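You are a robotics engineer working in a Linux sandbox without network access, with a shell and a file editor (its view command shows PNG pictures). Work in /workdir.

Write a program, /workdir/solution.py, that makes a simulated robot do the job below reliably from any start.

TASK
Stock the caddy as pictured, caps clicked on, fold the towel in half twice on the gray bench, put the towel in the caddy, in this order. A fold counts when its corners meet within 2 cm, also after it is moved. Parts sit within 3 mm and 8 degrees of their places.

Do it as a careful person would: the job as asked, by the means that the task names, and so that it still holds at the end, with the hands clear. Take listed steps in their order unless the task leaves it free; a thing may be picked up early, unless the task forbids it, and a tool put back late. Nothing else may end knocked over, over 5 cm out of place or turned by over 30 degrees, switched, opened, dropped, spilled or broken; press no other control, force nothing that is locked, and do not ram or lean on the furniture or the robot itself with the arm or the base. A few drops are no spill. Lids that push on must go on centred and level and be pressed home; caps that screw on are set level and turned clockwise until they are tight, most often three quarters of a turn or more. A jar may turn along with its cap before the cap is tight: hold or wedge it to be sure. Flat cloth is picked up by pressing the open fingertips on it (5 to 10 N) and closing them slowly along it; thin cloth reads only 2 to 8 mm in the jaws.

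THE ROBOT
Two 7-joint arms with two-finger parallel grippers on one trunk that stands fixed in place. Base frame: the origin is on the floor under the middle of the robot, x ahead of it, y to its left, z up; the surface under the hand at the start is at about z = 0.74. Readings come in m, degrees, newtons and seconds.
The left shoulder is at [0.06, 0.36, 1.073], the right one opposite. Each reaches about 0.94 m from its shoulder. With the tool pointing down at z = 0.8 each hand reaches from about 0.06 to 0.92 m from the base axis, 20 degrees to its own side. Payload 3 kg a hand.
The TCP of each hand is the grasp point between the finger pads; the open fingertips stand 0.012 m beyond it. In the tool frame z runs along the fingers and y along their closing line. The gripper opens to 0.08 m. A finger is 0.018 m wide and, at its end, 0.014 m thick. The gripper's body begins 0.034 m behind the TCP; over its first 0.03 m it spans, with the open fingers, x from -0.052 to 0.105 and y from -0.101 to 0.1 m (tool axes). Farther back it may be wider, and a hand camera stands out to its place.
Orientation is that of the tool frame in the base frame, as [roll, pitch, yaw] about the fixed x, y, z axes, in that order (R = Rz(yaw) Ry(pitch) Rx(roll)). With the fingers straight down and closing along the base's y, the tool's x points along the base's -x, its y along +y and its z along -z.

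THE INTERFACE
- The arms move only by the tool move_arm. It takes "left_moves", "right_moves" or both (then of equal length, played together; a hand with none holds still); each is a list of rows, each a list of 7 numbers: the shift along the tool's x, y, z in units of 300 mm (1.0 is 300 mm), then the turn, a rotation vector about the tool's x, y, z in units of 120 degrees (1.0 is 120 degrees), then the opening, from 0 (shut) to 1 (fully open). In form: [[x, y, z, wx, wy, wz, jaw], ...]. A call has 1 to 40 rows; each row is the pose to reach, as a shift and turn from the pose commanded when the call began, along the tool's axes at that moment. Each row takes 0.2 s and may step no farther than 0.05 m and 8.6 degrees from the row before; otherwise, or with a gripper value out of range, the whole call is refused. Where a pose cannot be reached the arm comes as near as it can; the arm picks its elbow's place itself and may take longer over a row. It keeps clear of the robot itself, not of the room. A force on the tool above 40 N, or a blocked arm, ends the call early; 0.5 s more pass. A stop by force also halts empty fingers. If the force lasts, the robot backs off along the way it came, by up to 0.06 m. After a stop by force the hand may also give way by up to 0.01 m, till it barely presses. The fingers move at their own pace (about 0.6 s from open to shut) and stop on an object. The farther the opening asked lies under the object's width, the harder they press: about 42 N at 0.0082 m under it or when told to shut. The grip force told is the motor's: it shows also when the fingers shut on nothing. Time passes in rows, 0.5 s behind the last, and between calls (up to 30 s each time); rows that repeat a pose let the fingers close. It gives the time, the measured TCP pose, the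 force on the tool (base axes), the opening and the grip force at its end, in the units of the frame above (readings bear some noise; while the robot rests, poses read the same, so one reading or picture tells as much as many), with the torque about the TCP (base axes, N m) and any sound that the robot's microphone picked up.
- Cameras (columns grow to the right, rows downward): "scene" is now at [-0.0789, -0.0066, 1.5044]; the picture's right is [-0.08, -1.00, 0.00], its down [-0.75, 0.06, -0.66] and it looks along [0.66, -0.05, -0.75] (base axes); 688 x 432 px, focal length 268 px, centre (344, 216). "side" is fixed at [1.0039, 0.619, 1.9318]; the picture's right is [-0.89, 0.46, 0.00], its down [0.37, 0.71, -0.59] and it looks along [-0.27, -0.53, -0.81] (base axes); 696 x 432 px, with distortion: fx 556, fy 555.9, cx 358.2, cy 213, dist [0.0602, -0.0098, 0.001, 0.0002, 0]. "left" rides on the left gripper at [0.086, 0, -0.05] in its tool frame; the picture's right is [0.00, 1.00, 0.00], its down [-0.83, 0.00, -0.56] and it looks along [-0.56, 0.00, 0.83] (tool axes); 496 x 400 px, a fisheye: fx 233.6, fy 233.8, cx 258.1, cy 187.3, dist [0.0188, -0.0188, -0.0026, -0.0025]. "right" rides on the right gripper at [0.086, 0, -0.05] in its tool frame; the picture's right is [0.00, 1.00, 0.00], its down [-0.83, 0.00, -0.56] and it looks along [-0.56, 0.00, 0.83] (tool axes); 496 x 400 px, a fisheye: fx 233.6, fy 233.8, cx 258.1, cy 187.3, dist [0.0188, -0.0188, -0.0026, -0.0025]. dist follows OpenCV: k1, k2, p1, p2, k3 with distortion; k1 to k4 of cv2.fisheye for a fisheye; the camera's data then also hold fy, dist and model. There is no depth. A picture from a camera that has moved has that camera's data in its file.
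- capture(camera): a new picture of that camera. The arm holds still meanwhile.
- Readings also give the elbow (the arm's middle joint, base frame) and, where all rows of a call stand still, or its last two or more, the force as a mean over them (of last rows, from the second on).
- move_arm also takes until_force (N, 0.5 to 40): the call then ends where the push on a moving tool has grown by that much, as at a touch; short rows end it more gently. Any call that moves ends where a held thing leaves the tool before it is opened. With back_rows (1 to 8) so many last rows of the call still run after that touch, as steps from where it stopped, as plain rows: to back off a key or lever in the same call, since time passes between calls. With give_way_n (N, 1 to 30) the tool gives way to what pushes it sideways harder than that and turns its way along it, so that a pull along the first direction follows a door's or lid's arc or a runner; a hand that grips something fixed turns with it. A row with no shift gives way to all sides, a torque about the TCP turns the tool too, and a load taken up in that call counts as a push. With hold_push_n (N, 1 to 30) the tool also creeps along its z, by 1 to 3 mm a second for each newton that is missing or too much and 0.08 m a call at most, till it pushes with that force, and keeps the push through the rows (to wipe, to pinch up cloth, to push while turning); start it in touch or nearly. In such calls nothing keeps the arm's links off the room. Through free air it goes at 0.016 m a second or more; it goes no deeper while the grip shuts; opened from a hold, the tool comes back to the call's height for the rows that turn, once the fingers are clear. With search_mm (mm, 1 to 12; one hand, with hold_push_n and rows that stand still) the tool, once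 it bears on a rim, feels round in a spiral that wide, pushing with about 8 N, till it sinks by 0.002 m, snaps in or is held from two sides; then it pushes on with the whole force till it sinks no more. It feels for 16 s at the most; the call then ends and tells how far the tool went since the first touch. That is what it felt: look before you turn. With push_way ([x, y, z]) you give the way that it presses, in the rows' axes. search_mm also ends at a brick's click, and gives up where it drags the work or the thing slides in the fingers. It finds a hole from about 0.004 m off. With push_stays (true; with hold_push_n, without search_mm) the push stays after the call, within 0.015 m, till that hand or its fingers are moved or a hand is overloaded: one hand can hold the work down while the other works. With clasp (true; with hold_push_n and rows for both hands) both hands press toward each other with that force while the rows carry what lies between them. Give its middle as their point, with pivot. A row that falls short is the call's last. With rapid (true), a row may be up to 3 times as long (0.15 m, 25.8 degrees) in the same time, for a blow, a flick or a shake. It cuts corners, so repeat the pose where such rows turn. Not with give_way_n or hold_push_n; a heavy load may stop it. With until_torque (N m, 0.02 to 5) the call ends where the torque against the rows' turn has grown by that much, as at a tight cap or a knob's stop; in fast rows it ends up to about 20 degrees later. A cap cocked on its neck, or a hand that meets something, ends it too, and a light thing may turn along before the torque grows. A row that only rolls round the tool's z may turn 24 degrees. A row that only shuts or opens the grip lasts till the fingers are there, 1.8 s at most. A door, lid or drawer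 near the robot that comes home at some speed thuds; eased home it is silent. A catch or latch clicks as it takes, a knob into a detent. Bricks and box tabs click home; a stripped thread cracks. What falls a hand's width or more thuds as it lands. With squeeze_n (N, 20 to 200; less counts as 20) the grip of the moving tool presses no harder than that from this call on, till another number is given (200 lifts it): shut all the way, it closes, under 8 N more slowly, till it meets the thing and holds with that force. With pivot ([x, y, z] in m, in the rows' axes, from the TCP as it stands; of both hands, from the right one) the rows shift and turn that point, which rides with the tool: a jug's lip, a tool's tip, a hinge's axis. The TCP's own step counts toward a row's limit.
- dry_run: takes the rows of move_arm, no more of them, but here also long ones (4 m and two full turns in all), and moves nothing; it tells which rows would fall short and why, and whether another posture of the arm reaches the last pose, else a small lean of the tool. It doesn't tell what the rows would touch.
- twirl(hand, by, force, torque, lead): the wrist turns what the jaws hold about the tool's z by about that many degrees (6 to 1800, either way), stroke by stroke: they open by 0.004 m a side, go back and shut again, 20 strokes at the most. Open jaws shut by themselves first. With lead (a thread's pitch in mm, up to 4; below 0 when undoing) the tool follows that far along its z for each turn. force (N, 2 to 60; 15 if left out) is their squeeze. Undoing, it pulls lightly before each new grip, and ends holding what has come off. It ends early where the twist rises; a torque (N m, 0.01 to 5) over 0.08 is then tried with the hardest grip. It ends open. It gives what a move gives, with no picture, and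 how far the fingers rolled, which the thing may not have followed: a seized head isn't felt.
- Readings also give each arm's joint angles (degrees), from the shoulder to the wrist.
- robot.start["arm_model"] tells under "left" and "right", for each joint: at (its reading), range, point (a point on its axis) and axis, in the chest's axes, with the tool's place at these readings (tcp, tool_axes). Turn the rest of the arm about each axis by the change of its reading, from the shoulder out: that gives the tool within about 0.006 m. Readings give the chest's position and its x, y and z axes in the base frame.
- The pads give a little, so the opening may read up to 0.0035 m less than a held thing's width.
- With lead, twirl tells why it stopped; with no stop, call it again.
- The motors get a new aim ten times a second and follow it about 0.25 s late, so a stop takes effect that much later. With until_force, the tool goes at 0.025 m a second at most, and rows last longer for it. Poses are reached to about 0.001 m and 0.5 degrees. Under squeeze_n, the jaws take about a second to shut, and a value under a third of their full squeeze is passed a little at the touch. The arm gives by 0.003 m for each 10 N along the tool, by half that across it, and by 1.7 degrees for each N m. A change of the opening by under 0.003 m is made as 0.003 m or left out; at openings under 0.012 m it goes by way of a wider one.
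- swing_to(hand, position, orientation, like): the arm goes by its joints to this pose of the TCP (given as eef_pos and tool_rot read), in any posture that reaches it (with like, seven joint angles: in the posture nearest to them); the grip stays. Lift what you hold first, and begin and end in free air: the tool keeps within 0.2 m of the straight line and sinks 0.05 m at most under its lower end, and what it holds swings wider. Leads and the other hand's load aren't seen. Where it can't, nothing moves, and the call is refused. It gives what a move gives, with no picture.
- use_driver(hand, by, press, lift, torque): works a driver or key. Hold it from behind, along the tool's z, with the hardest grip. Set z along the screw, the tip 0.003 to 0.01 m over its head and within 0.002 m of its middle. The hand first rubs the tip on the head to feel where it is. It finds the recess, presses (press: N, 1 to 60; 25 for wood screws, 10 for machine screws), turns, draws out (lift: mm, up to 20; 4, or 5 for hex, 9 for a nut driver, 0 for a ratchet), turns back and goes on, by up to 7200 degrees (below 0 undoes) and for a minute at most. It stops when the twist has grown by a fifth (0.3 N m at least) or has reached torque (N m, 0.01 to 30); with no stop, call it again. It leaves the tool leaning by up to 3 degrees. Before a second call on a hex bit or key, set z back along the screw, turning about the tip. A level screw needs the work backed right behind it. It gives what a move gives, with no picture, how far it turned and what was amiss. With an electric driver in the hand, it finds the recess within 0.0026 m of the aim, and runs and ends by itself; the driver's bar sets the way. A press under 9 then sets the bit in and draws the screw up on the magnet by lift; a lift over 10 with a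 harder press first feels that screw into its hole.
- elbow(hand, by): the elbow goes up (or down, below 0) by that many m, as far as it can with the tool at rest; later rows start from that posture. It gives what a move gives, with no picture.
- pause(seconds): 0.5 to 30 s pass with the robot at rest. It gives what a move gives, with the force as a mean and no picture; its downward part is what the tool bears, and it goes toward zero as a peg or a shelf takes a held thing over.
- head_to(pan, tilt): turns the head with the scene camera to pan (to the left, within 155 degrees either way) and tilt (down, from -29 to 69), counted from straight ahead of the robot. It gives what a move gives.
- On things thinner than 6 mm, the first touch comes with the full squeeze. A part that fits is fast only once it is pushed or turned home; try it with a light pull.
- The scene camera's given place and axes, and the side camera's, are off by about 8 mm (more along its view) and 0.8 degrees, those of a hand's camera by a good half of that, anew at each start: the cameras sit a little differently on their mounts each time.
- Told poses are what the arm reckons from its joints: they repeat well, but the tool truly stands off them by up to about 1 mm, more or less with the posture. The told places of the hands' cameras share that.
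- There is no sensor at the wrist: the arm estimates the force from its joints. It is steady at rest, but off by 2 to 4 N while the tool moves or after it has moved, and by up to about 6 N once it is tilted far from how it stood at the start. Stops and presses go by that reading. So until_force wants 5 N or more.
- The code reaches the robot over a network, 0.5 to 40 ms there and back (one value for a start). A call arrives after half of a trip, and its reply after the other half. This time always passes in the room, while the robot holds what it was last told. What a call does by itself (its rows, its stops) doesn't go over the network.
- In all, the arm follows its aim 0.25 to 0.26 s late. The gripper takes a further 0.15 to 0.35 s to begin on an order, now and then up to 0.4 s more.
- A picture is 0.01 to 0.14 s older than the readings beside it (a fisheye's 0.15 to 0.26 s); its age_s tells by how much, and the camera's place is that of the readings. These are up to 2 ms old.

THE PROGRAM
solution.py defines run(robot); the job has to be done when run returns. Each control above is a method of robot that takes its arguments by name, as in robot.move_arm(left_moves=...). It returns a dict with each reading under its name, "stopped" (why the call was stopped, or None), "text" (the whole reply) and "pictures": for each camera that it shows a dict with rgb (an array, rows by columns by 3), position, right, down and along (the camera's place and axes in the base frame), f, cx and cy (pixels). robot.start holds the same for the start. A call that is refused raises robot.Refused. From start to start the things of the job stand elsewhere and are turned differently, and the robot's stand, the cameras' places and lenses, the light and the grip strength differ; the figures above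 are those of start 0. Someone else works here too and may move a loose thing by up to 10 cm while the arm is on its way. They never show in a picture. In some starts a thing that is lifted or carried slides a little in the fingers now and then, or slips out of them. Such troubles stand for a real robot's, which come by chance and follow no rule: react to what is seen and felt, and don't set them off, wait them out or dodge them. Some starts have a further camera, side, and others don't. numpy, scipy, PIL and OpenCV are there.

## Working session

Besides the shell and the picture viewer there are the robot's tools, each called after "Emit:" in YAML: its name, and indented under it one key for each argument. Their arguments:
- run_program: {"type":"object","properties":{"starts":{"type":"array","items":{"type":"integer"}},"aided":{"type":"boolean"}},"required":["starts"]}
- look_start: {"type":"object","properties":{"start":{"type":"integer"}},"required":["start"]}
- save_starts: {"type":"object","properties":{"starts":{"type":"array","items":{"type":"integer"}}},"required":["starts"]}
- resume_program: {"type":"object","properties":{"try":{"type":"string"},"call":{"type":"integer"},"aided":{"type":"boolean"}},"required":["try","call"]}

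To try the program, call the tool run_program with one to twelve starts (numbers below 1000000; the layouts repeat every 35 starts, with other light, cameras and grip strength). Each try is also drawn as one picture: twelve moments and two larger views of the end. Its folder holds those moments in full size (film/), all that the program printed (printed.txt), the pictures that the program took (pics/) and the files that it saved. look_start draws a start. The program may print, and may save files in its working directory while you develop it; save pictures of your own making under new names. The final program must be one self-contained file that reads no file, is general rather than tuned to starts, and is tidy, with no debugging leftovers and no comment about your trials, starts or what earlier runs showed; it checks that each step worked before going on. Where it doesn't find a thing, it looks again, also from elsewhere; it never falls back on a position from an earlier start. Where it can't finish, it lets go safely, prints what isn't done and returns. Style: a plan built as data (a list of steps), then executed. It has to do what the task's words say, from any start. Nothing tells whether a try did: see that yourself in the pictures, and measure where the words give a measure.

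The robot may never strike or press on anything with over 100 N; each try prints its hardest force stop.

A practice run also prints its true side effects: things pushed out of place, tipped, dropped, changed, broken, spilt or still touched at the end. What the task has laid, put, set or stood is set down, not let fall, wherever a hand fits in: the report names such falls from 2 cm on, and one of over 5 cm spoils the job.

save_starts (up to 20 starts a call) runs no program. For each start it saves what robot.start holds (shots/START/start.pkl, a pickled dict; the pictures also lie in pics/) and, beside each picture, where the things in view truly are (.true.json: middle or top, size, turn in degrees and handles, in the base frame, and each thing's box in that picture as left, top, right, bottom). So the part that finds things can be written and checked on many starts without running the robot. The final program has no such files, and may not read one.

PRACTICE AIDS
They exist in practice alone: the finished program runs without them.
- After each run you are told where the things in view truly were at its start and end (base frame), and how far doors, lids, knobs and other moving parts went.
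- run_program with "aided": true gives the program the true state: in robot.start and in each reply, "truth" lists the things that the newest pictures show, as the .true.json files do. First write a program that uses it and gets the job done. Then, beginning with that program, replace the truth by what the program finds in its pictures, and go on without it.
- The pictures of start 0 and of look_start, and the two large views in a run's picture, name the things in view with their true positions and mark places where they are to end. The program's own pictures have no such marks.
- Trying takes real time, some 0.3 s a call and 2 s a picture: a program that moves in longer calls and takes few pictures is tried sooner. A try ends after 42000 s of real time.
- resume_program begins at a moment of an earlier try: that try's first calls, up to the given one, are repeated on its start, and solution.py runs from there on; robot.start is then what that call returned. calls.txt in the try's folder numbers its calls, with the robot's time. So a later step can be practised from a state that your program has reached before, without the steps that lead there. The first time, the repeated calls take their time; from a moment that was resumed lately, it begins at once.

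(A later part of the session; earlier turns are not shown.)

```bash
cd /workdir && cat src/a_geom.py src/b_camera.py
```

```text
"""Stock the caddy, fold the towel in half twice on the bench and lay it in the caddy."""
import copy
import dataclasses
import itertools

import cv2
import numpy as np
from scipy import ndimage, optimize, spatial
from scipy.spatial.transform import Rotation

X, Y, Z = np.eye(3)
HANDS = ("left", "right")
OTHER = {"left": "right", "right": "left"}
SIDE = {"left": 1, "right": -1}
BENCH = 0.74
OPEN = 0.08


# ---------------------------------------------------------------- geometry

def ramp(value, zero, one):
    return np.clip((value - zero) / (one - zero), 0, 1)


def unit(v):
    v = np.asarray(v, float)
    return v / np.linalg.norm(v, axis=-1, keepdims=True)


def norm(v):
    return np.linalg.norm(v, axis=-1)


def level(v):
    """The horizontal unit vector along v."""
    return unit([v[0], v[1], 0.0])


def at_height(p, z):
    return np.array([p[0], p[1], z])


def turn(axis, degrees):
    return Rotation.from_rotvec(np.asarray(axis, float) * degrees, degrees=True).as_matrix()


def heading(degrees):
    return np.array([np.cos(np.radians(degrees)), np.sin(np.radians(degrees)), 0.0])


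def bearing(v):
    return np.degrees(np.arctan2(v[1], v[0]))


def wrap(degrees, period=360.0):
    return (degrees + period / 2) % period - period / 2


def pose(p, rot):
    t = np.eye(4)
    t[:3, :3], t[:3, 3] = rot, p
    return t


def spun(axis, degrees):
    return pose((0, 0, 0), turn(axis, degrees))


def tilt_of(t):
    return np.degrees(np.arccos(np.clip(t[..., 2, 2], -1, 1)))


def shifted(t, by):
    return pose(t[:3, 3] + by, t[:3, :3])


def inverse(t):
    return pose(-t[:3, :3].T @ t[:3, 3], t[:3, :3].T)


def apply(t, points):
    return np.asarray(points) @ t[:3, :3].T + t[:3, 3]


def down(yaw=0.0, tilt=0.0):
    """Fingers down. At yaw 0 they close along y, the camera on the robot's side; tilt raises the camera."""
    return turn(Z, yaw) @ np.diag([-1.0, 1.0, -1.0]) @ turn(Y, tilt)


def angle_between(a, b):
    return np.degrees(Rotation.from_matrix(a[:3, :3].T @ b[:3, :3]).magnitude())


def blend(a, b, s):
    spin = Rotation.from_matrix(a[:3, :3].T @ b[:3, :3]).as_rotvec()
    return pose(a[:3, 3] + (b[:3, 3] - a[:3, 3]) * s, a[:3, :3] @ Rotation.from_rotvec(spin * s).as_matrix())


class Arm:
    """Kinematics of one arm, for many postures at once; angles in radians."""

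    def __init__(self, start, hand):
        model = start["arm_model"][hand]
        chest = pose(start["chest position"], np.array(start["chest axes"]).T)
        self.hand = hand
        self.zero = np.radians(model["at"])
        self.low, self.high = np.radians(model["range"]).T
        self.points = apply(chest, model["point"])
        self.axes = unit(np.array(model["axis"]) @ chest[:3, :3].T)
        self.tool = chest @ pose(model["tcp"], np.array(model["tool_axes"]).T)
        self.cross = np.array([np.cross(np.eye(3), a) for a in self.axes])
        self.base = self.points[0]

    def forward(self, q):
        """Tool rotations and places, and each joint's axis and point."""
        d = q - self.zero
        rot, pos = np.tile(np.eye(3), (len(q), 1, 1)), np.zeros((len(q), 3))
        axes, points = [], []
        for i, k in enumerate(self.cross):
            axes.append(rot @ self.axes[i])
            points.append(rot @ self.points[i] + pos)
            step = np.eye(3) + np.sin(d[:, i, None, None]) * k + (1 - np.cos(d[:, i, None, None])) * (k @ k)
            rot = rot @ step
            pos = points[-1] - rot @ self.points[i]
        return rot @ self.tool[:3, :3], rot @ self.tool[:3, 3] + pos, np.stack(axes, 1), np.stack(points, 1)

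    def roll(self, q):
        """By how many degrees the last joint is off the middle of its range."""
        return np.degrees(q[:, 6] - (self.low[6] + self.high[6]) / 2)

    def wrist(self, tools):
        """The way from the shoulder to the wrist, on the tool's axis."""
        return tools[..., :3, 3] - 0.2 * tools[..., :3, 2] - self.base

    def cramped(self, targets):
        """From 0 to 1: how near the shoulder the wrist has to be, so that the elbow swings inward."""
        return ramp(norm(self.wrist(targets)), 0.37, 0.32)

    def seed(self, targets):
        """Elbow-up postures that face the targets, with the last joint turned to suit."""
        wrist, inward = self.wrist(targets), -SIDE[self.hand]
        swing = np.outer(self.cramped(targets), [-55 * inward, -70, 75 * inward, 55, 65 * inward, 0, 0])
        q = np.radians([0.0, 25, 0, 110, 0, 45, 0] + swing)
        q[:, 0] += np.arctan2(wrist[:, 1], wrist[:, 0]) * self.axes[0, 2]
        rot, _, axes, _ = self.forward(q)
        want, have, spin = targets[:, :3, 0], rot[:, :, 0], axes[:, 6]
        roll = np.arctan2(np.sum(np.cross(have, want) * spin, 1), np.sum(have * want, 1))
        middle = (self.low[6] + self.high[6]) / 2
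        q[:, 6] = wrap(roll - middle, 2 * np.pi) + middle
        return q

    def solve(self, targets, q=None, rounds=30):
        """Elbow-up postures for the targets, and the room (degrees) each leaves to the joints' ends."""
        targets = np.asarray(targets).reshape(-1, 4, 4)
        q = self.seed(targets) if q is None else np.array(np.broadcast_to(q, (len(targets), 7)))
        cramped = self.cramped(targets)
        for i in range(rounds + 1):
            rot, pos, axes, points = self.forward(q)
            spin = Rotation.from_matrix(targets[:, :3, :3] @ rot.transpose(0, 2, 1)).as_rotvec()
            error = np.hstack([targets[:, :3, 3] - pos, 0.3 * spin])
            if i == rounds:
                break
            jac = np.concatenate([np.cross(axes, pos[:, None] - points), 0.3 * axes], 2).transpose(0, 2, 1)
            jt = jac.transpose(0, 2, 1)
            inv = jt @ np.linalg.inv(jac @ jt + 2e-4 * np.eye(6))
            wish = np.zeros_like(q)
            if i < rounds - 6:
                wish[:, 2] = -0.5 * q[:, 2] * (1 - cramped)
                wish[:, 4] = (-1.3 * SIDE[self.hand] - q[:, 4]) * cramped
            step = wish + (inv @ (error - (jac @ wish[..., None])[..., 0])[..., None])[..., 0]
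            q = q + step * np.minimum(1, 0.4 / (np.abs(step).max(1, keepdims=True) + 1e-9))
        room = np.minimum(q - self.low, self.high - q)
        room[:, 3] = np.minimum(2 * room[:, 3], q[:, 3] - np.radians(30))
        return q, np.where(norm(error) < 0.001, np.degrees(room.min(1)), -1000 * norm(error))

    def eased(self, tool):
        """The pose, brought as far toward the shoulder or away from it as it takes neither to stretch nor to fold the arm."""
        reach = norm(self.wrist(tool))
        inward = level(self.base - tool[:3, 3])
        if reach < 0.68:
            return shifted(tool, inward * min(reach - 0.3, 0))
        tools = np.array([shifted(tool, inward * by) for by in np.arange(0, 0.2, 0.01)])
        q, room = self.solve(tools, rounds=15)
        return tools[np.argmax((q[:, 3] > np.radians(38)) & (room > -1))]


# ---------------------------------------------------------------- cameras

CAMERA = np.array([0.086, 0.0, -0.05])

# hue from, hue to, saturation from, saturation to
COLOURS = {"red": (-15, 15, 0.35, 1.1), "orange": (16, 32, 0.38, 1.1), "yellow": (34, 66, 0.47, 1.1),
           "green": (68, 140, 0.17, 1.1), "blue": (195, 235, 0.22, 1.1), "wood": (28, 55, 0.16, 0.5)}
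GLOSS = {"yellow": 0.2, "green": 0.2, "black": 1.0}


def lookup(image, pixels):
    """An image's values at any array of pixel places; nothing outside of it."""
    flat = np.reshape(pixels, (-1, 2)).astype(np.float32)
    rows = np.resize(flat, (len(flat) // 512 + 1, 512, 2))
    values = cv2.remap(image, rows, None, cv2.INTER_LINEAR).reshape(-1, *image.shape[2:])[:len(flat)]
    return values.reshape(np.shape(pixels)[:-1] + image.shape[2:])


class View:
    """One white-balanced picture with the place and lens of its camera."""

    def __init__(self, picture, hand=None, tool=None, opening=None):
        self.hand, self.tool, self.opening = hand, tool, opening
        self.eye = np.array(picture["position"], float)
        u, _, vt = np.linalg.svd(np.array([picture["right"], picture["down"], picture["along"]], float))
        self.axes = u @ vt
        self.focal = np.array([picture["f"], picture.get("fy", picture["f"])])
        self.centre = np.array([picture["cx"], picture["cy"]])
        self.fisheye = picture.get("model") == "fisheye"
        self.dist = np.array(picture["dist"][:4]) if self.fisheye else np.zeros(4)
        rgb = cv2.GaussianBlur(np.asarray(picture["rgb"], np.float32) / 255, (0, 0), 0.6)
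        high, low = rgb.max(2), rgb.min(2)
        gray = rgb[(high - low < 0.2 * high) & (low > 0.27) & (high < 0.96)]
        cast = np.median(gray / gray.max(1, keepdims=True), 0) if len(gray) > 100 else np.ones(3, np.float32)
        self.rgb = np.minimum(rgb / cast, 1)
        self.maps = {}

    def corrected(self, mount):
        """The same picture from a camera shifted (m) and turned (rad) along its own axes."""
        view = copy.copy(self)
        view.eye = self.eye + mount[:3] @ self.axes
        view.axes = Rotation.from_rotvec(mount[3:]).as_matrix() @ self.axes
        view.maps = {k: v for k, v in self.maps.items() if k != "clear"}
        return view

    def without(self, points):
        """The same picture, less the part that the points' hull covers."""
        view = copy.copy(self)
        hull = cv2.convexHull(self.project(points).round().astype(np.int32))
        view.maps = {**self.maps, "clear": cv2.erode(cv2.fillConvexPoly(self.map("clear").copy(), hull, 0), None)}
        return view

    def bend(self, angle):
        a, k = angle * angle, self.dist
        return angle * (1 + a * (k[0] + a * (k[1] + a * (k[2] + a * k[3]))))

    def project(self, points):
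        c = (np.asarray(points) - self.eye) @ self.axes.T
        r = np.maximum(np.hypot(c[..., 0], c[..., 1]), 1e-9)
        angle = np.minimum(np.arctan2(r, c[..., 2]), 1.4)
        radius = self.bend(angle) if self.fisheye else np.tan(angle)
        return c[..., :2] * (radius / r)[..., None] * self.focal + self.centre

    def rays(self, pixels):
        d = (np.asarray(pixels, float) - self.centre) / self.focal
        r = np.maximum(norm(d), 1e-9)
        angle = np.arctan(r)
        if self.fisheye:
            table = np.linspace(0, 1.4, 400)
            angle = np.interp(r, self.bend(table), table)
        return np.concatenate([d * (np.sin(angle) / r)[..., None], np.cos(angle)[..., None]], -1) @ self.axes

    def on_plane(self, pixels, z):
        d = self.rays(pixels)
        return self.eye + d * ((z - self.eye[2]) / np.minimum(d[..., 2], -1e-3))[..., None]

    def sample(self, name, points):
        return lookup(self.map(name), self.project(points))

    def map(self, name):
        """How well each pixel fits a colour's name, from 0 to 1."""
        if name not in self.maps:
            self.maps[name] = (self.uncovered() if name == "clear" else self.likeness(name)).astype(np.float32)
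        return self.maps[name]

    def likeness(self, name):
        hue, saturation, value = cv2.split(cv2.cvtColor(self.rgb, cv2.COLOR_RGB2HSV))
        if name == "light":
            return value
        if name == "shade":
            return np.sqrt(self.rgb)
        if name == "pale":
            return self.rgb[..., 2] + 0.05
        if name in ("black", "white"):
            around = cv2.morphologyEx(cv2.blur(value, (3, 3)), cv2.MORPH_CLOSE, np.ones((61, 61), np.uint8))
            share = value / (cv2.blur(around, (15, 15)) + 0.01)
            if name == "white":
                return ramp(share, 0.6, 1.0) * ramp(saturation, 0.3, 0.2)
            return ramp(share, 0.85, 0.45) * ramp(saturation * (value + 0.1), 0.17, 0.11)
        first, last, low, high = COLOURS[name]
        off = abs(wrap(hue - (first + last) / 2)) - (last - first) / 2
        return (ramp(off, 2, -2) * ramp(saturation, low - 0.06, low + 0.06) * ramp(saturation, high + 0.05, high - 0.05)
                * ramp(value, 0.06, 0.14))

    def uncovered(self):
        """1 where neither the gripper nor the lens's rim is in the picture."""
        clear = np.zeros(self.rgb.shape[:2], np.uint8)
        if self.hand is None:
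            return clear + 1
        cv2.circle(clear, tuple(self.centre.astype(int).tolist()), 238, 1, -1)
        half = self.opening / 2
        links = [[(half - 0.0005, 0.009), (half + 0.015, 0.009), (half + 0.015, -0.01), (half - 0.0005, -0.01)],
                 [(half + 0.008, -0.008), (half + 0.016, -0.008), (half + 0.027, -0.024), (half + 0.027, -0.04),
                  (half + 0.01, -0.04)]]
        solids = [[(x, s * y, z) for x in (-0.0095, 0.0095) for y, z in link] for link in links for s in (-1, 1)]
        solids += [[(x, y + dy, -0.0335) for x in (-0.1, 0.0) for dy in (0, 0.02)] + [(0.02, y + dy, z)
                   for dy in (0, 0.02) for z in (-0.036, -0.1)] for y in np.arange(-0.14, 0.14, 0.02)]
        for solid in solids:
            corners = self.project(apply(self.tool, solid)).round().astype(np.int32)
            cv2.fillConvexPoly(clear, cv2.convexHull(corners), 0)
        return cv2.erode(clear, np.ones((3, 3), np.uint8), borderValue=0)

    def edges(self, colour, pixels, normals, reach, covered=False):
        """How far out along each normal the colour ends (with None, any colour), and how sure that is."""
        steps = np.arange(-reach - 2, reach + 2.01, 0.5)
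        lines = pixels[:, None] + normals[:, None] * steps[:, None]
        rgb = lookup(self.rgb, lines)
        jump = norm(rgb[:, 6:-2] - rgb[:, 2:-6])
        fall = np.ones_like(jump)
        if colour:
            own = lookup(self.map(colour), lines)
            fall = np.clip(own[:, :-8] - own[:, 8:], GLOSS.get(colour, 0), 1)
        if not covered:
            clear = lookup(self.map("clear"), lines) > 0.9
            fall = fall * clear[:, :-8] * clear[:, 8:]
        steps = steps[4:-4]
        best = np.argmax(np.sqrt(jump) * fall * (1 - 0.4 * (steps / reach) ** 2), 1)
        each = np.arange(len(pixels))
        near = abs(steps - steps[best, None]) <= 1.5
        peak = (jump * near).max(1, keepdims=True)
        share = np.maximum(jump - 0.7 * peak, 0) * near + 1e-9 * near
        return share @ steps / share.sum(1), ramp(peak[:, 0], 0.02, 0.08) * ramp(fall[each, best], 0.05, 0.4)

    def outline(self, colour, least=400):
        """Pixels and outward normals along the free rim of the colour's largest patch."""
        mask = cv2.morphologyEx((self.map(colour) > 0.5).astype(np.uint8), cv2.MORPH_OPEN, np.ones((3, 3), np.uint8))
        rims = [r for r in cv2.findContours(mask, cv2.RETR_EXTERNAL, cv2.CHAIN_APPROX_NONE)[0]
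                if cv2.contourArea(r) > least]
        if not rims:
            return np.zeros((0, 2)), np.zeros((0, 2))
        rim = ndimage.gaussian_filter1d(max(rims, key=cv2.contourArea)[:, 0].astype(float), 2, 0, mode="wrap")
        along = unit(np.roll(rim, -2, 0) - np.roll(rim, 2, 0) + 1e-9)
        normals = along[:, ::-1] * [-1, 1]
        offset, sure = self.edges(colour, rim, normals, 3)
        free = (sure > 0.5) & (lookup(self.map("clear"), rim + 5 * normals) > 0.9)
        return (rim + normals * offset[:, None])[free], normals[free]


# ---------------------------------------------------------------- the hand cameras' mounts

# Edges of the open finger pads in the tool frame, and the ways that lead off the pads.
PAD_EDGES = np.array([(0.009, s * y, z) for s in (-1, 1) for y, z in
                      [(0.0494, z) for z in np.linspace(-0.005, 0.005, 9)] +
                      [(y, 0.008) for y in np.linspace(0.0425, 0.047, 6)]])
PAD_WAYS = np.array([way for s in (-1, 1) for way in [s * Y] * 9 + [Z] * 6])


def calibrate(views):
    """The error of a hand camera's mount, from its own open fingers and the flat towel's rim in several views."""
    fingers = views[0].corrected(np.zeros(6))
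    fingers.rgb = np.mean([v.rgb / v.rgb.mean() / 2 for v in views], 0)
    fingers.maps = {"pad": -np.log(fingers.rgb.mean(2) + 0.02)}
    pads, ways = apply(fingers.tool, PAD_EDGES), PAD_WAYS @ fingers.tool[:3, :3].T
    shifts = np.mgrid[-12:12.1, -12:12.1, -25:25.1].reshape(3, -1).T / 1000
    seen = pads - (shifts @ fingers.axes)[:, None]
    contrast = np.clip(fingers.sample("pad", seen - 0.001 * ways) - fingers.sample("pad", seen + 0.001 * ways), -1, 0.8)
    mount = np.r_[shifts[np.argmax(contrast.sum(1))], 0, 0, 0]
    rims = [(v, *v.outline("orange")) for v in views]
    rims = [rim for rim in rims if len(rim[1]) > 50]

    def on_bench(mount, out=0.0):
        return [v.corrected(mount).on_plane(px + out * n, BENCH + 0.002)[:, :2] for v, px, n in rims]

    for limit in (0.012, 0.005, 0.003):
        view = fingers.corrected(mount)
        pixels = view.project(pads)
        normals = unit(view.project(pads + 0.001 * ways) - pixels)
        offset, sure = view.edges("pad", pixels, normals, 4, covered=True)
        marks = pixels + normals * offset[:, None]
        places = on_bench(mount)
        across = [unit(ndimage.gaussian_filter1d(p, 3, 0, order=1)[:, ::-1] + 1e-12) * [1, -1] for p in places]
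        scales = [abs(np.sum((q - p) * a, 1)) for p, q, a in zip(places, on_bench(mount, 1.0), across)]
        pairs = []
        for i, j in itertools.permutations(range(len(rims)), 2):
            gap, k = spatial.cKDTree(places[j]).query(places[i])
            alike = np.nonzero((gap < limit) & (np.sum(across[i] * across[j][k], 1) > 0.9))[0][::3]
            pairs.append((i, j, alike, k[alike]))

        def errors(mount):
            now = on_bench(mount)
            rim = [np.sum((now[i][a] - now[j][b]) * across[j][b], 1) / np.hypot(scales[i][a], scales[j][b])
                   for i, j, a, b in pairs]
            own = np.sum((fingers.corrected(mount).project(pads) - marks) * normals, 1) * sure
            return np.concatenate(rim + [np.tile(own, 20), mount / 0.01])

        mount = optimize.least_squares(errors, mount, loss="soft_l1", f_scale=0.5, x_scale=0.001).x
    return mount
```

```bash
cd /workdir && cat src/c_shapes.py src/d_motion.py
```

```text
# ---------------------------------------------------------------- shapes

def subdivided(line, step):
    line = np.asarray(line, float)
    return np.vstack([np.linspace(a, b, int(np.ceil(norm(b - a) / step)), endpoint=False)
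                      for a, b in zip(line, line[1:])] + [line[-1]])


def circle(diameter, sides=32):
    return np.array([heading(a)[:2] for a in np.linspace(0, 360, sides + 1)]) * diameter / 2


def rectangle(x, y):
    return np.array([(1, -1), (1, 1), (-1, 1), (-1, -1), (1, -1)]) * [x / 2, y / 2]


class Shape:
    """Short pieces of edge, each with the normals of the faces that meet there, and a cloud of surface points."""

    def __init__(self, starts, ends, first, second, outward, cloud):
        self.middles, self.pieces = (starts + ends) / 2, ends - starts
        self.first, self.second, self.outward, self.cloud = first, second, outward, cloud
        self.creases = np.zeros(len(starts), bool)

    def hollowed(self, diameter, z):
        """Adds the mouth of a hollow in the lower end, and makes the sharp edges count within the outline, too."""
        ring = np.insert(circle(diameter, 24), 2, z, 1)
        middles, below = (ring[1:] + ring[:-1]) / 2, np.tile(-Z, (24, 1))
        self.creases = np.r_[np.sum(self.first * self.second, 1) < 0.5, np.ones(24, bool)]
        self.middles, self.pieces = np.vstack([self.middles, middles]), np.vstack([self.pieces, np.diff(ring, axis=0)])
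        self.first, self.second = np.vstack([self.first, below]), np.vstack([self.second, below])
        self.outward = np.vstack([self.outward, middles * (1, 1, 0)])
        return self

    def rim(self, place, eye, creases=True):
        """Middles, pieces and outward directions of the edges that show from the eye."""
        sight = unit(apply(inverse(place), eye) - self.middles)
        first, second = np.sum(self.first * sight, 1), np.sum(self.second * sight, 1)
        on = (first * second < 0) | (self.creases & creases & (np.minimum(first, second) > 0.15))
        out = unit(np.cross(self.pieces[on], sight[on]))
        out *= np.sign(np.sum(out * self.outward[on], 1))[:, None]
        return apply(place, self.middles[on]), self.pieces[on] @ place[:3, :3].T, out @ place[:3, :3].T


def solid(section, profile, step):
    """A closed section, scaled along z by a profile of (scale, z) from the bottom to the top."""
    size = norm(section).max()
    profile = subdivided(np.array([(0, profile[0][1]), *profile, (0, profile[-1][1])]) * [size, 1], step)
    section = subdivided(section, step)[:-1] / size
    grid = np.concatenate(np.broadcast_arrays(profile[:, None, :1] * section, profile[:, None, 1:]), 2)[..., :3]
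    beside = np.roll(grid, -1, 1)
    faces = unit(np.cross(beside[1:] - grid[:-1], grid[1:] - beside[:-1]))
    starts, ends, first, second = (np.vstack([a.reshape(-1, 3), b.reshape(-1, 3)]) for a, b in (
        (beside[1:-1], grid[:-1]), (grid[1:-1], grid[1:]), (faces[:-1], np.roll(faces, 1, 1)), (faces[1:], faces)))
    convex = np.sum(np.cross(first, second) * unit(ends - starts), 1) > 0.01
    points = grid.reshape(-1, 3)
    cloud = points[np.unique(np.round(points / step), axis=0, return_index=True)[1]]
    return Shape(*(a[convex] for a in (starts, ends, first, second, first + second)), cloud)


def plate(loops, z, step, cloud):
    """The edges of a level face; it lies to the left of each loop."""
    lines = [np.insert(subdivided(loop, step), 2, z, 1) for loop in loops]
    starts, ends = np.vstack([line[:-1] for line in lines]), np.vstack([line[1:] for line in lines])
    up = np.tile(Z, (len(starts), 1))
    return Shape(starts, ends, up, -up, np.cross(ends - starts, Z), cloud)


def turned(rot, first, last, step):
    return [turn(Z, yaw) @ rot for yaw in np.arange(first, last, step)]


@dataclasses.dataclass(eq=False)
class Kind:
    """A sort of thing: its shape about its middle, how it can rest, the search's step and the fit that counts."""
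    name: str
    shape: Shape
    rests: list
    step: float
    sure: float

    def lift(self, rot):
        return -(self.shape.cloud @ rot[2]).min()


UPRIGHT = np.eye(3)
BOARD_TOP = BENCH + 0.012
POCKETS = {"yellow": (-0.1225, 0.0885), "green": (-0.1225, 0.03), "red": (-0.1225, -0.03), "blue": (-0.1225, -0.0885)}
POCKET_DEPTH = 0.018
BAY, BAY_SIZE = np.array([0.029, 0.0, -0.006]), np.array([0.236, 0.224])

BOTTLE = Kind("bottle", solid(circle(0.036), [(0.95, -0.0435), (1, -0.0425), (1, 0.0225), (0.5, 0.0325), (0.5, 0.0435)],
                              0.005), [UPRIGHT] + turned(turn(Y, 90), 0, 360, 15), 0.004, 0.33)
BLOCK = Kind("block", solid(rectangle(0.0396, 0.0246), [(1, -0.0298), (1, 0.0298)], 0.004),
             [r for rot in (UPRIGHT, turn(X, 90), turn(Y, 90)) for r in turned(rot, 0, 180, 15)], 0.004, 0.55)
CAP = Kind("cap", solid(circle(0.026, 24), [(1, -0.008), (1, 0.008)], 0.004).hollowed(0.0185, -0.008),
           [UPRIGHT] + turned(turn(Y, 90), 0, 180, 20) + turned(turn(Y, 35), 0, 360, 40), 0.003, 0.55)
BOARD = Kind("board", plate([rectangle(0.24, 0.16)], 0.006, 0.01,
                            solid(rectangle(0.24, 0.16), [(1, -0.006), (1, 0.006)], 0.006).cloud),
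             turned(UPRIGHT, -90, 90, 6), 0.01, 0.45)
TUB = Kind("tub", solid(rectangle(0.218, 0.138), [(0.93, -0.03), (1, 0.03)], 0.01), turned(UPRIGHT, -90, 90, 10), 0.012, 0.35)
TOWEL = Kind("towel", plate([rectangle(0.342, 0.342)], 0.001, 0.01,
                            solid(rectangle(0.342, 0.342), [(1, -0.001), (1, 0.001)], 0.03).cloud),
             turned(UPRIGHT, -44, 45, 4), 0.01, 0.25)
LEAFLET = Kind("leaflet", plate([rectangle(0.282, 0.42)], 0, 0.01, np.insert(rectangle(0.282, 0.42), 2, 0, 1)),
               turned(turn(Y, -70), -24, 25, 3), 0.008, 0.5)
CADDY = Kind("caddy", plate([rectangle(0.31, 0.24)] + [
    (circle(0.038) if colour in ("yellow", "green") else rectangle(0.0268, 0.0419))[::-1] + at
    for colour, at in POCKETS.items()], 0.012, 0.004,
    solid(rectangle(0.31, 0.24), [(1, -0.012), (1, 0.012)], 0.01).cloud), turned(UPRIGHT, -30, 31, 4), 0.006, 0.6)


# ---------------------------------------------------------------- fitting shapes to pictures

def refine(shape, colour, views, guess, slack, axes=UPRIGHT, reaches=(5, 3, 2)):
    """The place that lays the shape's outline on the colour's edges, and the share of the outline that fits.

    slack tells how far the guess may be off along (m) and about (degrees) the given axes."""
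    prior = np.kron(np.eye(2), axes.T) / (np.array(slack) * np.repeat([1, np.pi / 180], 3))[:, None]
    place = guess
    for reach in reaches:
        rows, offsets, sures, lengths = [], [], [], []
        for view in views:
            points, pieces, outs = shape.rim(place, view.eye)
            pixels = view.project(points)
            along, across = view.project(points + pieces) - pixels, view.project(points + 0.001 * outs) - pixels
            normals = unit(along[:, ::-1] * [-1, 1] + 1e-9)
            gain = np.sum(normals * across, 1)[:, None]
            normals *= np.sign(gain)
            offset, sure = view.edges(colour, pixels, normals, reach)
            rows.append(np.hstack([outs, np.cross(points - place[:3, 3], outs)]) * abs(gain) / 0.001)
            offsets.append(offset)
            sures.append(sure)
            lengths.append(norm(along) * (lookup(view.map("clear"), pixels + 2 * normals) > 0.9))
        rows, offsets, sures, lengths = map(np.concatenate, (rows, offsets, sures, lengths))
        moved = np.r_[place[:3, 3] - guess[:3, 3], Rotation.from_matrix(place[:3, :3] @ guess[:3, :3].T).as_rotvec()]
        change = np.zeros(6)
        for scale in (0.6 * reach, 0.4 * reach, 0.25 * reach, 0.25 * reach):
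            weighted = rows.T * (lengths * sures / (1 + ((offsets - rows @ change) / scale) ** 2))
            change = np.linalg.solve(weighted @ rows + prior.T @ prior, weighted @ offsets - prior.T @ prior @ moved)
        place = pose(place[:3, 3] + change[:3], Rotation.from_rotvec(change[3:]).as_matrix() @ place[:3, :3])
    fitting = sures * ramp(abs(offsets - rows @ change), 1.5, 0.5)
    return place, fitting @ lengths / (lengths.sum() + 10)


def contrast(shape, colour, views, place, shifts, width):
    """For each shift of the place: how much more of the colour lies just inside the outline than outside.

    With no colour: how much of the shape's edges shows at all."""
    total, count = 0, 1e-9
    for view in views:
        points, pieces, outs = shape.rim(place, view.eye, creases=not colour)
        sparse = slice(None, None, len(points) // 60 + 1)
        points, lengths, outs = points[sparse] + shifts[:, None], norm(pieces[sparse]), outs[sparse] * width
        inner, outer = view.project(points - outs), view.project(points + outs)
        clear = lookup(view.map("clear"), outer) * lengths / lengths.sum()
        step = lookup(view.map(colour or "shade"), inner) - lookup(view.map(colour or "shade"), outer)
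        total = total + np.sum((step if colour else ramp(norm(step), 0.02, 0.16)) * clear, 1)
        count = count + clear.sum(1)
    return total / (count + 0.5)


def hunt(kind, colour, views, near, span, heights=(0,)):
    """The best fit of a thing that rests within the span of a place, at one of these heights over the bench."""
    def best_shift(place, colour, step, span):
        line = np.arange(-span, span + 1e-6, step)
        shifts = np.array(list(itertools.product(line, line, heights)))
        scores = contrast(kind.shape, colour, views, place, shifts, 0.75 * step)
        return scores.max(), shifted(place, shifts[scores.argmax()])

    loose = kind in (BOTTLE, BLOCK, CAP)
    guesses = [best_shift(pose(at_height(near, BENCH + kind.lift(rot)), rot), None if kind is CADDY else colour, kind.step, span)
               for rot in kind.rests]
    slack = (0.01, 0.01, 0.002, 6, 6, 20) if loose else (0.02, 0.02, 1e-4, 0.05, 0.05, 10)
    reaches = (5, 3, 2, 2) if loose else (9, 5, 3, 2)
    if kind is CAP:
        reaches = (3, 2, 2)
        guesses = [best_shift(pose(at_height(guess[:3, 3], BENCH + CAP.lift(guess[:3, :3])), guess[:3, :3] @ turn(X, flip)),
                              None, 0.0015, 0.006) for _, guess in guesses for flip in (0, 180)]
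    guesses.sort(key=lambda guess: -guess[0])
    fits = [refine(kind.shape, colour, views, guess, slack, reaches=reaches) for _, guess in guesses[:4]]
    return max(fits, key=lambda fit: fit[1] - 0.05 * (kind is CAP and abs(wrap(tilt_of(fit[0]), 90)) > 12))


def in_fingers(shape, view, guess):
    """The place of a held thing, which may have slid and turned between the pads, and how much better than the guess it fits."""
    grip = inverse(view.tool)
    points, pieces, outs = shape.rim(guess, view.eye)
    pairs = np.array([apply(grip, points + side * 0.0006 * outs) for side in (-1, 1)])
    slides = np.mgrid[-0.014:0.0141:0.001, 0:1, -0.008:0.0181:0.001].reshape(3, -1).T
    swings = np.arange(-30, 31, 2.5)
    shade, scores = view.map("shade"), []
    for swing in swings:
        pixels = view.project(apply(view.tool, (pairs @ turn(Y, swing).T)[:, None] + slides[:, None]))
        weights = lookup(view.map("clear"), pixels[1]) * norm(pieces) / norm(pieces).sum()
        found = np.sum(ramp(norm(lookup(shade, pixels[0]) - lookup(shade, pixels[1])), 0.02, 0.12) * weights, 1)
        scores.append(found / (weights.sum(1) + 0.1) - 4 * norm(slides) - abs(swing) / 400)
    swing, slide = np.unravel_index(np.argmax(scores), np.shape(scores))
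    place = view.tool @ pose(slides[slide], turn(Y, swings[swing])) @ grip @ guess
    (place, share), (_, kept) = (refine(shape, None, [view], start, (0.001, 0.0003, 0.001, 0.5, 1.5, 0.5), view.tool[:3, :3], (3, 2))
                                 for start in (place, guess))
    return place, share - max(kept, 0.35)


def blobs(colour, views, low, high, size, count=4):
    """Places between two corners where the views agree on a patch of the colour of about that size."""
    grid = np.mgrid[low[0]:high[0]:0.004, low[1]:high[1]:0.004, 0:1].reshape(3, -1).T
    shape = (len(np.arange(low[0], high[0], 0.004)), -1)
    votes = []
    for z in BENCH + np.array([0.01, 0.022] if colour == "black" else [0.015, 0.04, 0.07]):
        clear = np.array([v.sample("clear", grid + z * Z) for v in views])
        seen = np.array([v.sample(colour, grid + z * Z) for v in views]) * clear
        vote = (seen.sum(0) / (clear.sum(0) + 0.7)).reshape(shape) ** 2
        votes.append(ndimage.gaussian_filter(vote, size / 0.016) - ndimage.gaussian_filter(vote, size / 0.006))
    votes = np.max(votes, 0)
    peaks = np.flatnonzero((votes == ndimage.maximum_filter(votes, 9)) & (votes > 0.01))
    return grid[peaks[np.argsort(-votes.flat[peaks])][:count]]


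def hollow_end_down(place, views):
    """The cap's place with its z toward the closed end, and how plainly the views show which end that is."""
    ring = np.insert(circle(2, 16), 2, 0, 1)
    evidence = 0.0
    for view, end in itertools.product(views, (-1, 1)):
        facing = end * place[:3, 2] @ unit(view.eye - place[:3, 3])
        inner = apply(place, np.vstack([ring * r for r in (0.003, 0.0055, 0.0075)]) + end * 0.008 * Z)
        outer = apply(place, ring * 0.0112 + end * 0.008 * Z)
        shown = min(view.sample("clear", outer).min(), 1 - max(view.sample(c, inner).mean() for c in COLOURS) * 4)
        share = np.percentile(view.sample("light", inner), 12) / (np.percentile(view.sample("light", outer), 35) + 0.01)
        evidence += end * ramp(facing, 0.2, 0.5) * max(shown, 0) * np.clip((share - 0.75) / 0.15, -1, 1)
    return (place if evidence >= 0 else place @ spun(X, 180)), abs(evidence)


def label_turn(place, view):
    """By how many degrees an edge of the label is seen off where the bottle's place has it; None if none shows plainly."""
    fitted, share = refine(BOTTLE.shape, None, [view], place, (0.002, 0.002, 0.0003, 1, 1, 0.01), reaches=(3, 2))
    eye = apply(inverse(fitted), view.eye)
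    side, turns = np.sign(eye[1]), np.arange(-28, 29)
    ring = np.array([heading(91 * side + by) for by in turns])
    points = apply(fitted, 0.0184 * ring + np.reshape([-16, -13, -10, 4, 7, 10], (-1, 1, 1)) * Z / 1000)
    pale = view.sample("pale", points)
    fall = np.median(-side * ndimage.gaussian_filter1d(pale / (pale.mean() + 1e-6), 2.5, 1, order=1), 0)
    edge = 8 + np.argmax(fall[8:-8])
    if (share < 0.45 or fall[edge] < 0.03 or level(eye) @ ring[edge] < 0.7 or unit(eye)[2] > 0.9
            or view.sample("clear", points[:, edge]).min() < 0.9):
        return None
    return np.average(turns, weights=np.maximum(fall - 0.6 * fall[edge], 0) * (abs(turns - turns[edge]) < 7))


def label_forward(place, colour, views):
    """The bottle's place with its x through the middle of the label, and by how many degrees that may be off."""
    angles = np.arange(-180, 180)
    ring = np.insert(circle(0.036, 360)[:-1], 2, 0, 1) * [-1, -1, 1]
    votes = np.zeros(360)
    for view in views:
        bare, printed = ([apply(place, ring + z * Z) for z in zs] for zs in ((-0.022, 0.02), (-0.01, 0.01)))
        facing = np.sum(unit(view.eye - printed[1]) * (unit(ring) @ place[:3, :3].T), 1)
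        sight = ramp(facing, 0.1, 0.5) * view.sample("clear", bare + printed).min(0) / norm(view.eye - place[:3, 3])
        paler = np.log(view.sample("pale", printed) + 1e-3).mean(0) - np.log(view.sample("pale", bare) + 1e-3).mean(0)
        shown = view.sample(colour, apply(place, ring * 0.85 + 0.0255 * Z))
        half = max(0.14, np.max(paler * (sight * shown > 0)) / 2.5)
        votes += sight * shown * np.clip(2 * (paler / half - 1), -1, 1)
    scores = (abs(wrap(angles[:, None] - angles)) <= 90) @ votes
    likely = angles[scores >= scores.max() - 8]
    middle = bearing(np.mean([heading(a) for a in likely], 0))
    place, doubt = place @ spun(Z, middle), abs(wrap(likely - middle)).max()
    turns = [by for by in (label_turn(place, view) for view in views) if by is not None]
    if turns and doubt < 20:
        return place @ spun(Z, np.mean(turns)), np.ptp(turns)
    return place, max(doubt, 8)


# ---------------------------------------------------------------- motion

class Trouble(Exception):
    """A step cannot go on as planned."""


class Body:
    """Both arms, driven by poses in the base frame and openings in metres."""

    def __init__(self, robot):
        self.robot = robot
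        self.reply = robot.start
        self.arms = {h: Arm(robot.start, h) for h in HANDS}
        self.jaw = {h: min(self.width(h), OPEN) for h in HANDS}
        self.mount = {h: np.zeros(6) for h in HANDS}
        self.clicked = False

    def tcp(self, hand):
        rot = Rotation.from_euler("xyz", self.reply[hand + "_tool_rot"], degrees=True)
        return pose(self.reply[hand + "_eef_pos"], rot.as_matrix())

    def joints(self, hand):
        return np.radians(self.reply[hand + "_joint angles"])

    def width(self, hand):
        return self.reply[hand + "_gripper_width"]

    def force(self, hand):
        return np.array(self.reply[hand + "_force"])

    def rows(self, hand, path, jaws):
        steps = inverse(self.tcp(hand)) @ np.array(path)
        spins = Rotation.from_matrix(steps[:, :3, :3]).as_rotvec(degrees=True)
        return np.column_stack([steps[:, :3, 3] / 0.3, spins / 120, np.clip(jaws, 0, OPEN) / OPEN]).tolist()

    def play(self, paths, jaws, **options):
        """Runs one row for each pose, till one falls short; tells why it was stopped, if it was."""
        for first in range(0, len(jaws), 40):
            part, moves = slice(first, first + 40), {}
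            for hand, path in paths.items():
                grip = [self.jaw[hand] if j is None else j for j in jaws[part]]
                moves[hand + "_moves"] = self.rows(hand, path[part], grip)
                self.jaw[hand] = grip[-1]
            self.reply = self.robot.move_arm(**moves, **options)
            self.clicked |= "snap" in self.reply.get("heard", "")
            if self.reply["stopped"] or "out of reach" in self.reply["text"]:
                break
        return self.reply["stopped"]

    def could_follow(self, paths):
        """Whether the hands could travel to their paths and follow them together."""
        paths = {hand: self.route(hand, path[0], 0.95)[1:] + path[1:] for hand, path in paths.items()}
        moves = {hand + "_moves": self.rows(hand, path, [0.06] * len(path)) for hand, path in paths.items()}
        return "fall short" not in self.robot.dry_run(**moves)["text"]

    def move(self, goals, jaw=None, step=0.04, rows=1, **options):
        """Takes each hand through its pose or poses, the hands in step."""
        legs = {h: [self.tcp(h), *np.reshape(g, (-1, 4, 4))] for h, g in goals.items()}
        paths = {h: [] for h in goals}
        for ends in zip(*(zip(leg, leg[1:]) for leg in legs.values())):
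            count = max(max(norm(b[:3, 3] - a[:3, 3]) / step, (a[2, 3] - b[2, 3]) / 0.022, angle_between(a, b) / 7.5, rows)
                        for a, b in ends)
            for hand, (a, b) in zip(goals, ends):
                paths[hand] += [blend(a, b, s) for s in np.linspace(0, 1, int(np.ceil(count)) + 1)[1:]]
        return self.play(paths, [jaw] * len(paths[hand]), **options)

    def shift(self, hands, by, **options):
        return self.move({h: shifted(self.tcp(h), by) for h in hands}, **options)

    def route(self, hand, goal, height):
        """Up to the height, across and down, turning the way that the joints would."""
        arm, start, now = self.arms[hand], self.tcp(hand), self.joints(hand)
        a, b = (at_height(t[:3, 3], max(t[2, 3], height)) for t in (start, goal))
        shares = np.linspace(0, 1, 4)
        rots = arm.forward(now + shares[:, None] * (arm.solve(goal)[0] - now))[0]
        rots[0], rots[-1] = start[:3, :3], goal[:3, :3]
        return [arm.eased(pose(a + (b - a) * s, rot)) for s, rot in zip(shares, rots)] + [goal]

    def travel(self, goals, height=0.0, jaw=None):
        """A move through free air that has to arrive."""
        stopped = self.move({h: self.route(h, g, height) for h, g in goals.items()}, jaw)
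        if stopped:
            raise Trouble(stopped)
        for hand, goal in goals.items():
            if not self.is_at(hand, goal):
                self.unwind(hand, goal)

    def is_at(self, hand, goal):
        return norm(self.tcp(hand)[:3, 3] - goal[:3, 3]) < 0.008 and angle_between(self.tcp(hand), goal) < 3

    def rise(self, hand, height):
        """Raises the hand; where it does not get there, it first turns the wrist's joints off their ends."""
        arm = self.arms[hand]
        for margin in 0, 0.3, 0.3:
            place, q = self.tcp(hand)[:3, 3], self.joints(hand)
            if place[2] < height - 0.01:
                q[4:] = np.clip(q, arm.low + margin, arm.high - margin)[4:]
                rot = arm.forward(q[None])[0][0]
                self.move({hand: [pose(place + 0.01 * Z, rot), arm.eased(pose(at_height(place, height), rot))]}, step=0.025)

    def twist(self, hand):
        """By how many degrees the shoulder is off the plain elbow-up posture."""
        return np.degrees(abs(self.joints(hand) - self.arms[hand].solve(self.tcp(hand))[0][0])[:3].max())

    def unwind(self, hand, goal):
        """Reaches the goal from above by a swing into an elbow-up posture."""
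        self.rise(hand, 0.97)
        high = self.arms[hand].eased(shifted(goal, Z * max(0.97 - goal[2, 3], 0)))
        try:
            self.reply = self.robot.swing_to(
                hand=hand, position=high[:3, 3].tolist(), like=np.degrees(self.arms[hand].solve(high)[0][0]).tolist(),
                orientation=Rotation.from_matrix(goal[:3, :3]).as_euler("xyz", degrees=True).tolist())
        except self.robot.Refused as refusal:
            raise Trouble(f"the {hand} hand cannot get there: {refusal}") from None
        forearm = self.arms[hand].forward(self.joints(hand)[None])[3][0, 3:5]
        if forearm[:, 2].min() - high[2, 3] + goal[2, 3] < BENCH + 0.12:
            raise Trouble(f"the {hand} forearm would come down on the bench")
        if self.move({hand: goal}) or not self.is_at(hand, goal):
            raise Trouble(f"the {hand} hand fell short")

    def rest(self):
        self.reply = self.robot.pause(seconds=0.5)

    def look(self, hand):
        """A picture of the hand's camera, taken once the arm has come to rest."""
        self.rest()
        picture = self.robot.capture(camera=hand)["pictures"][hand]
        return View(picture, hand, self.tcp(hand), self.width(hand)).corrected(self.mount[hand])
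```

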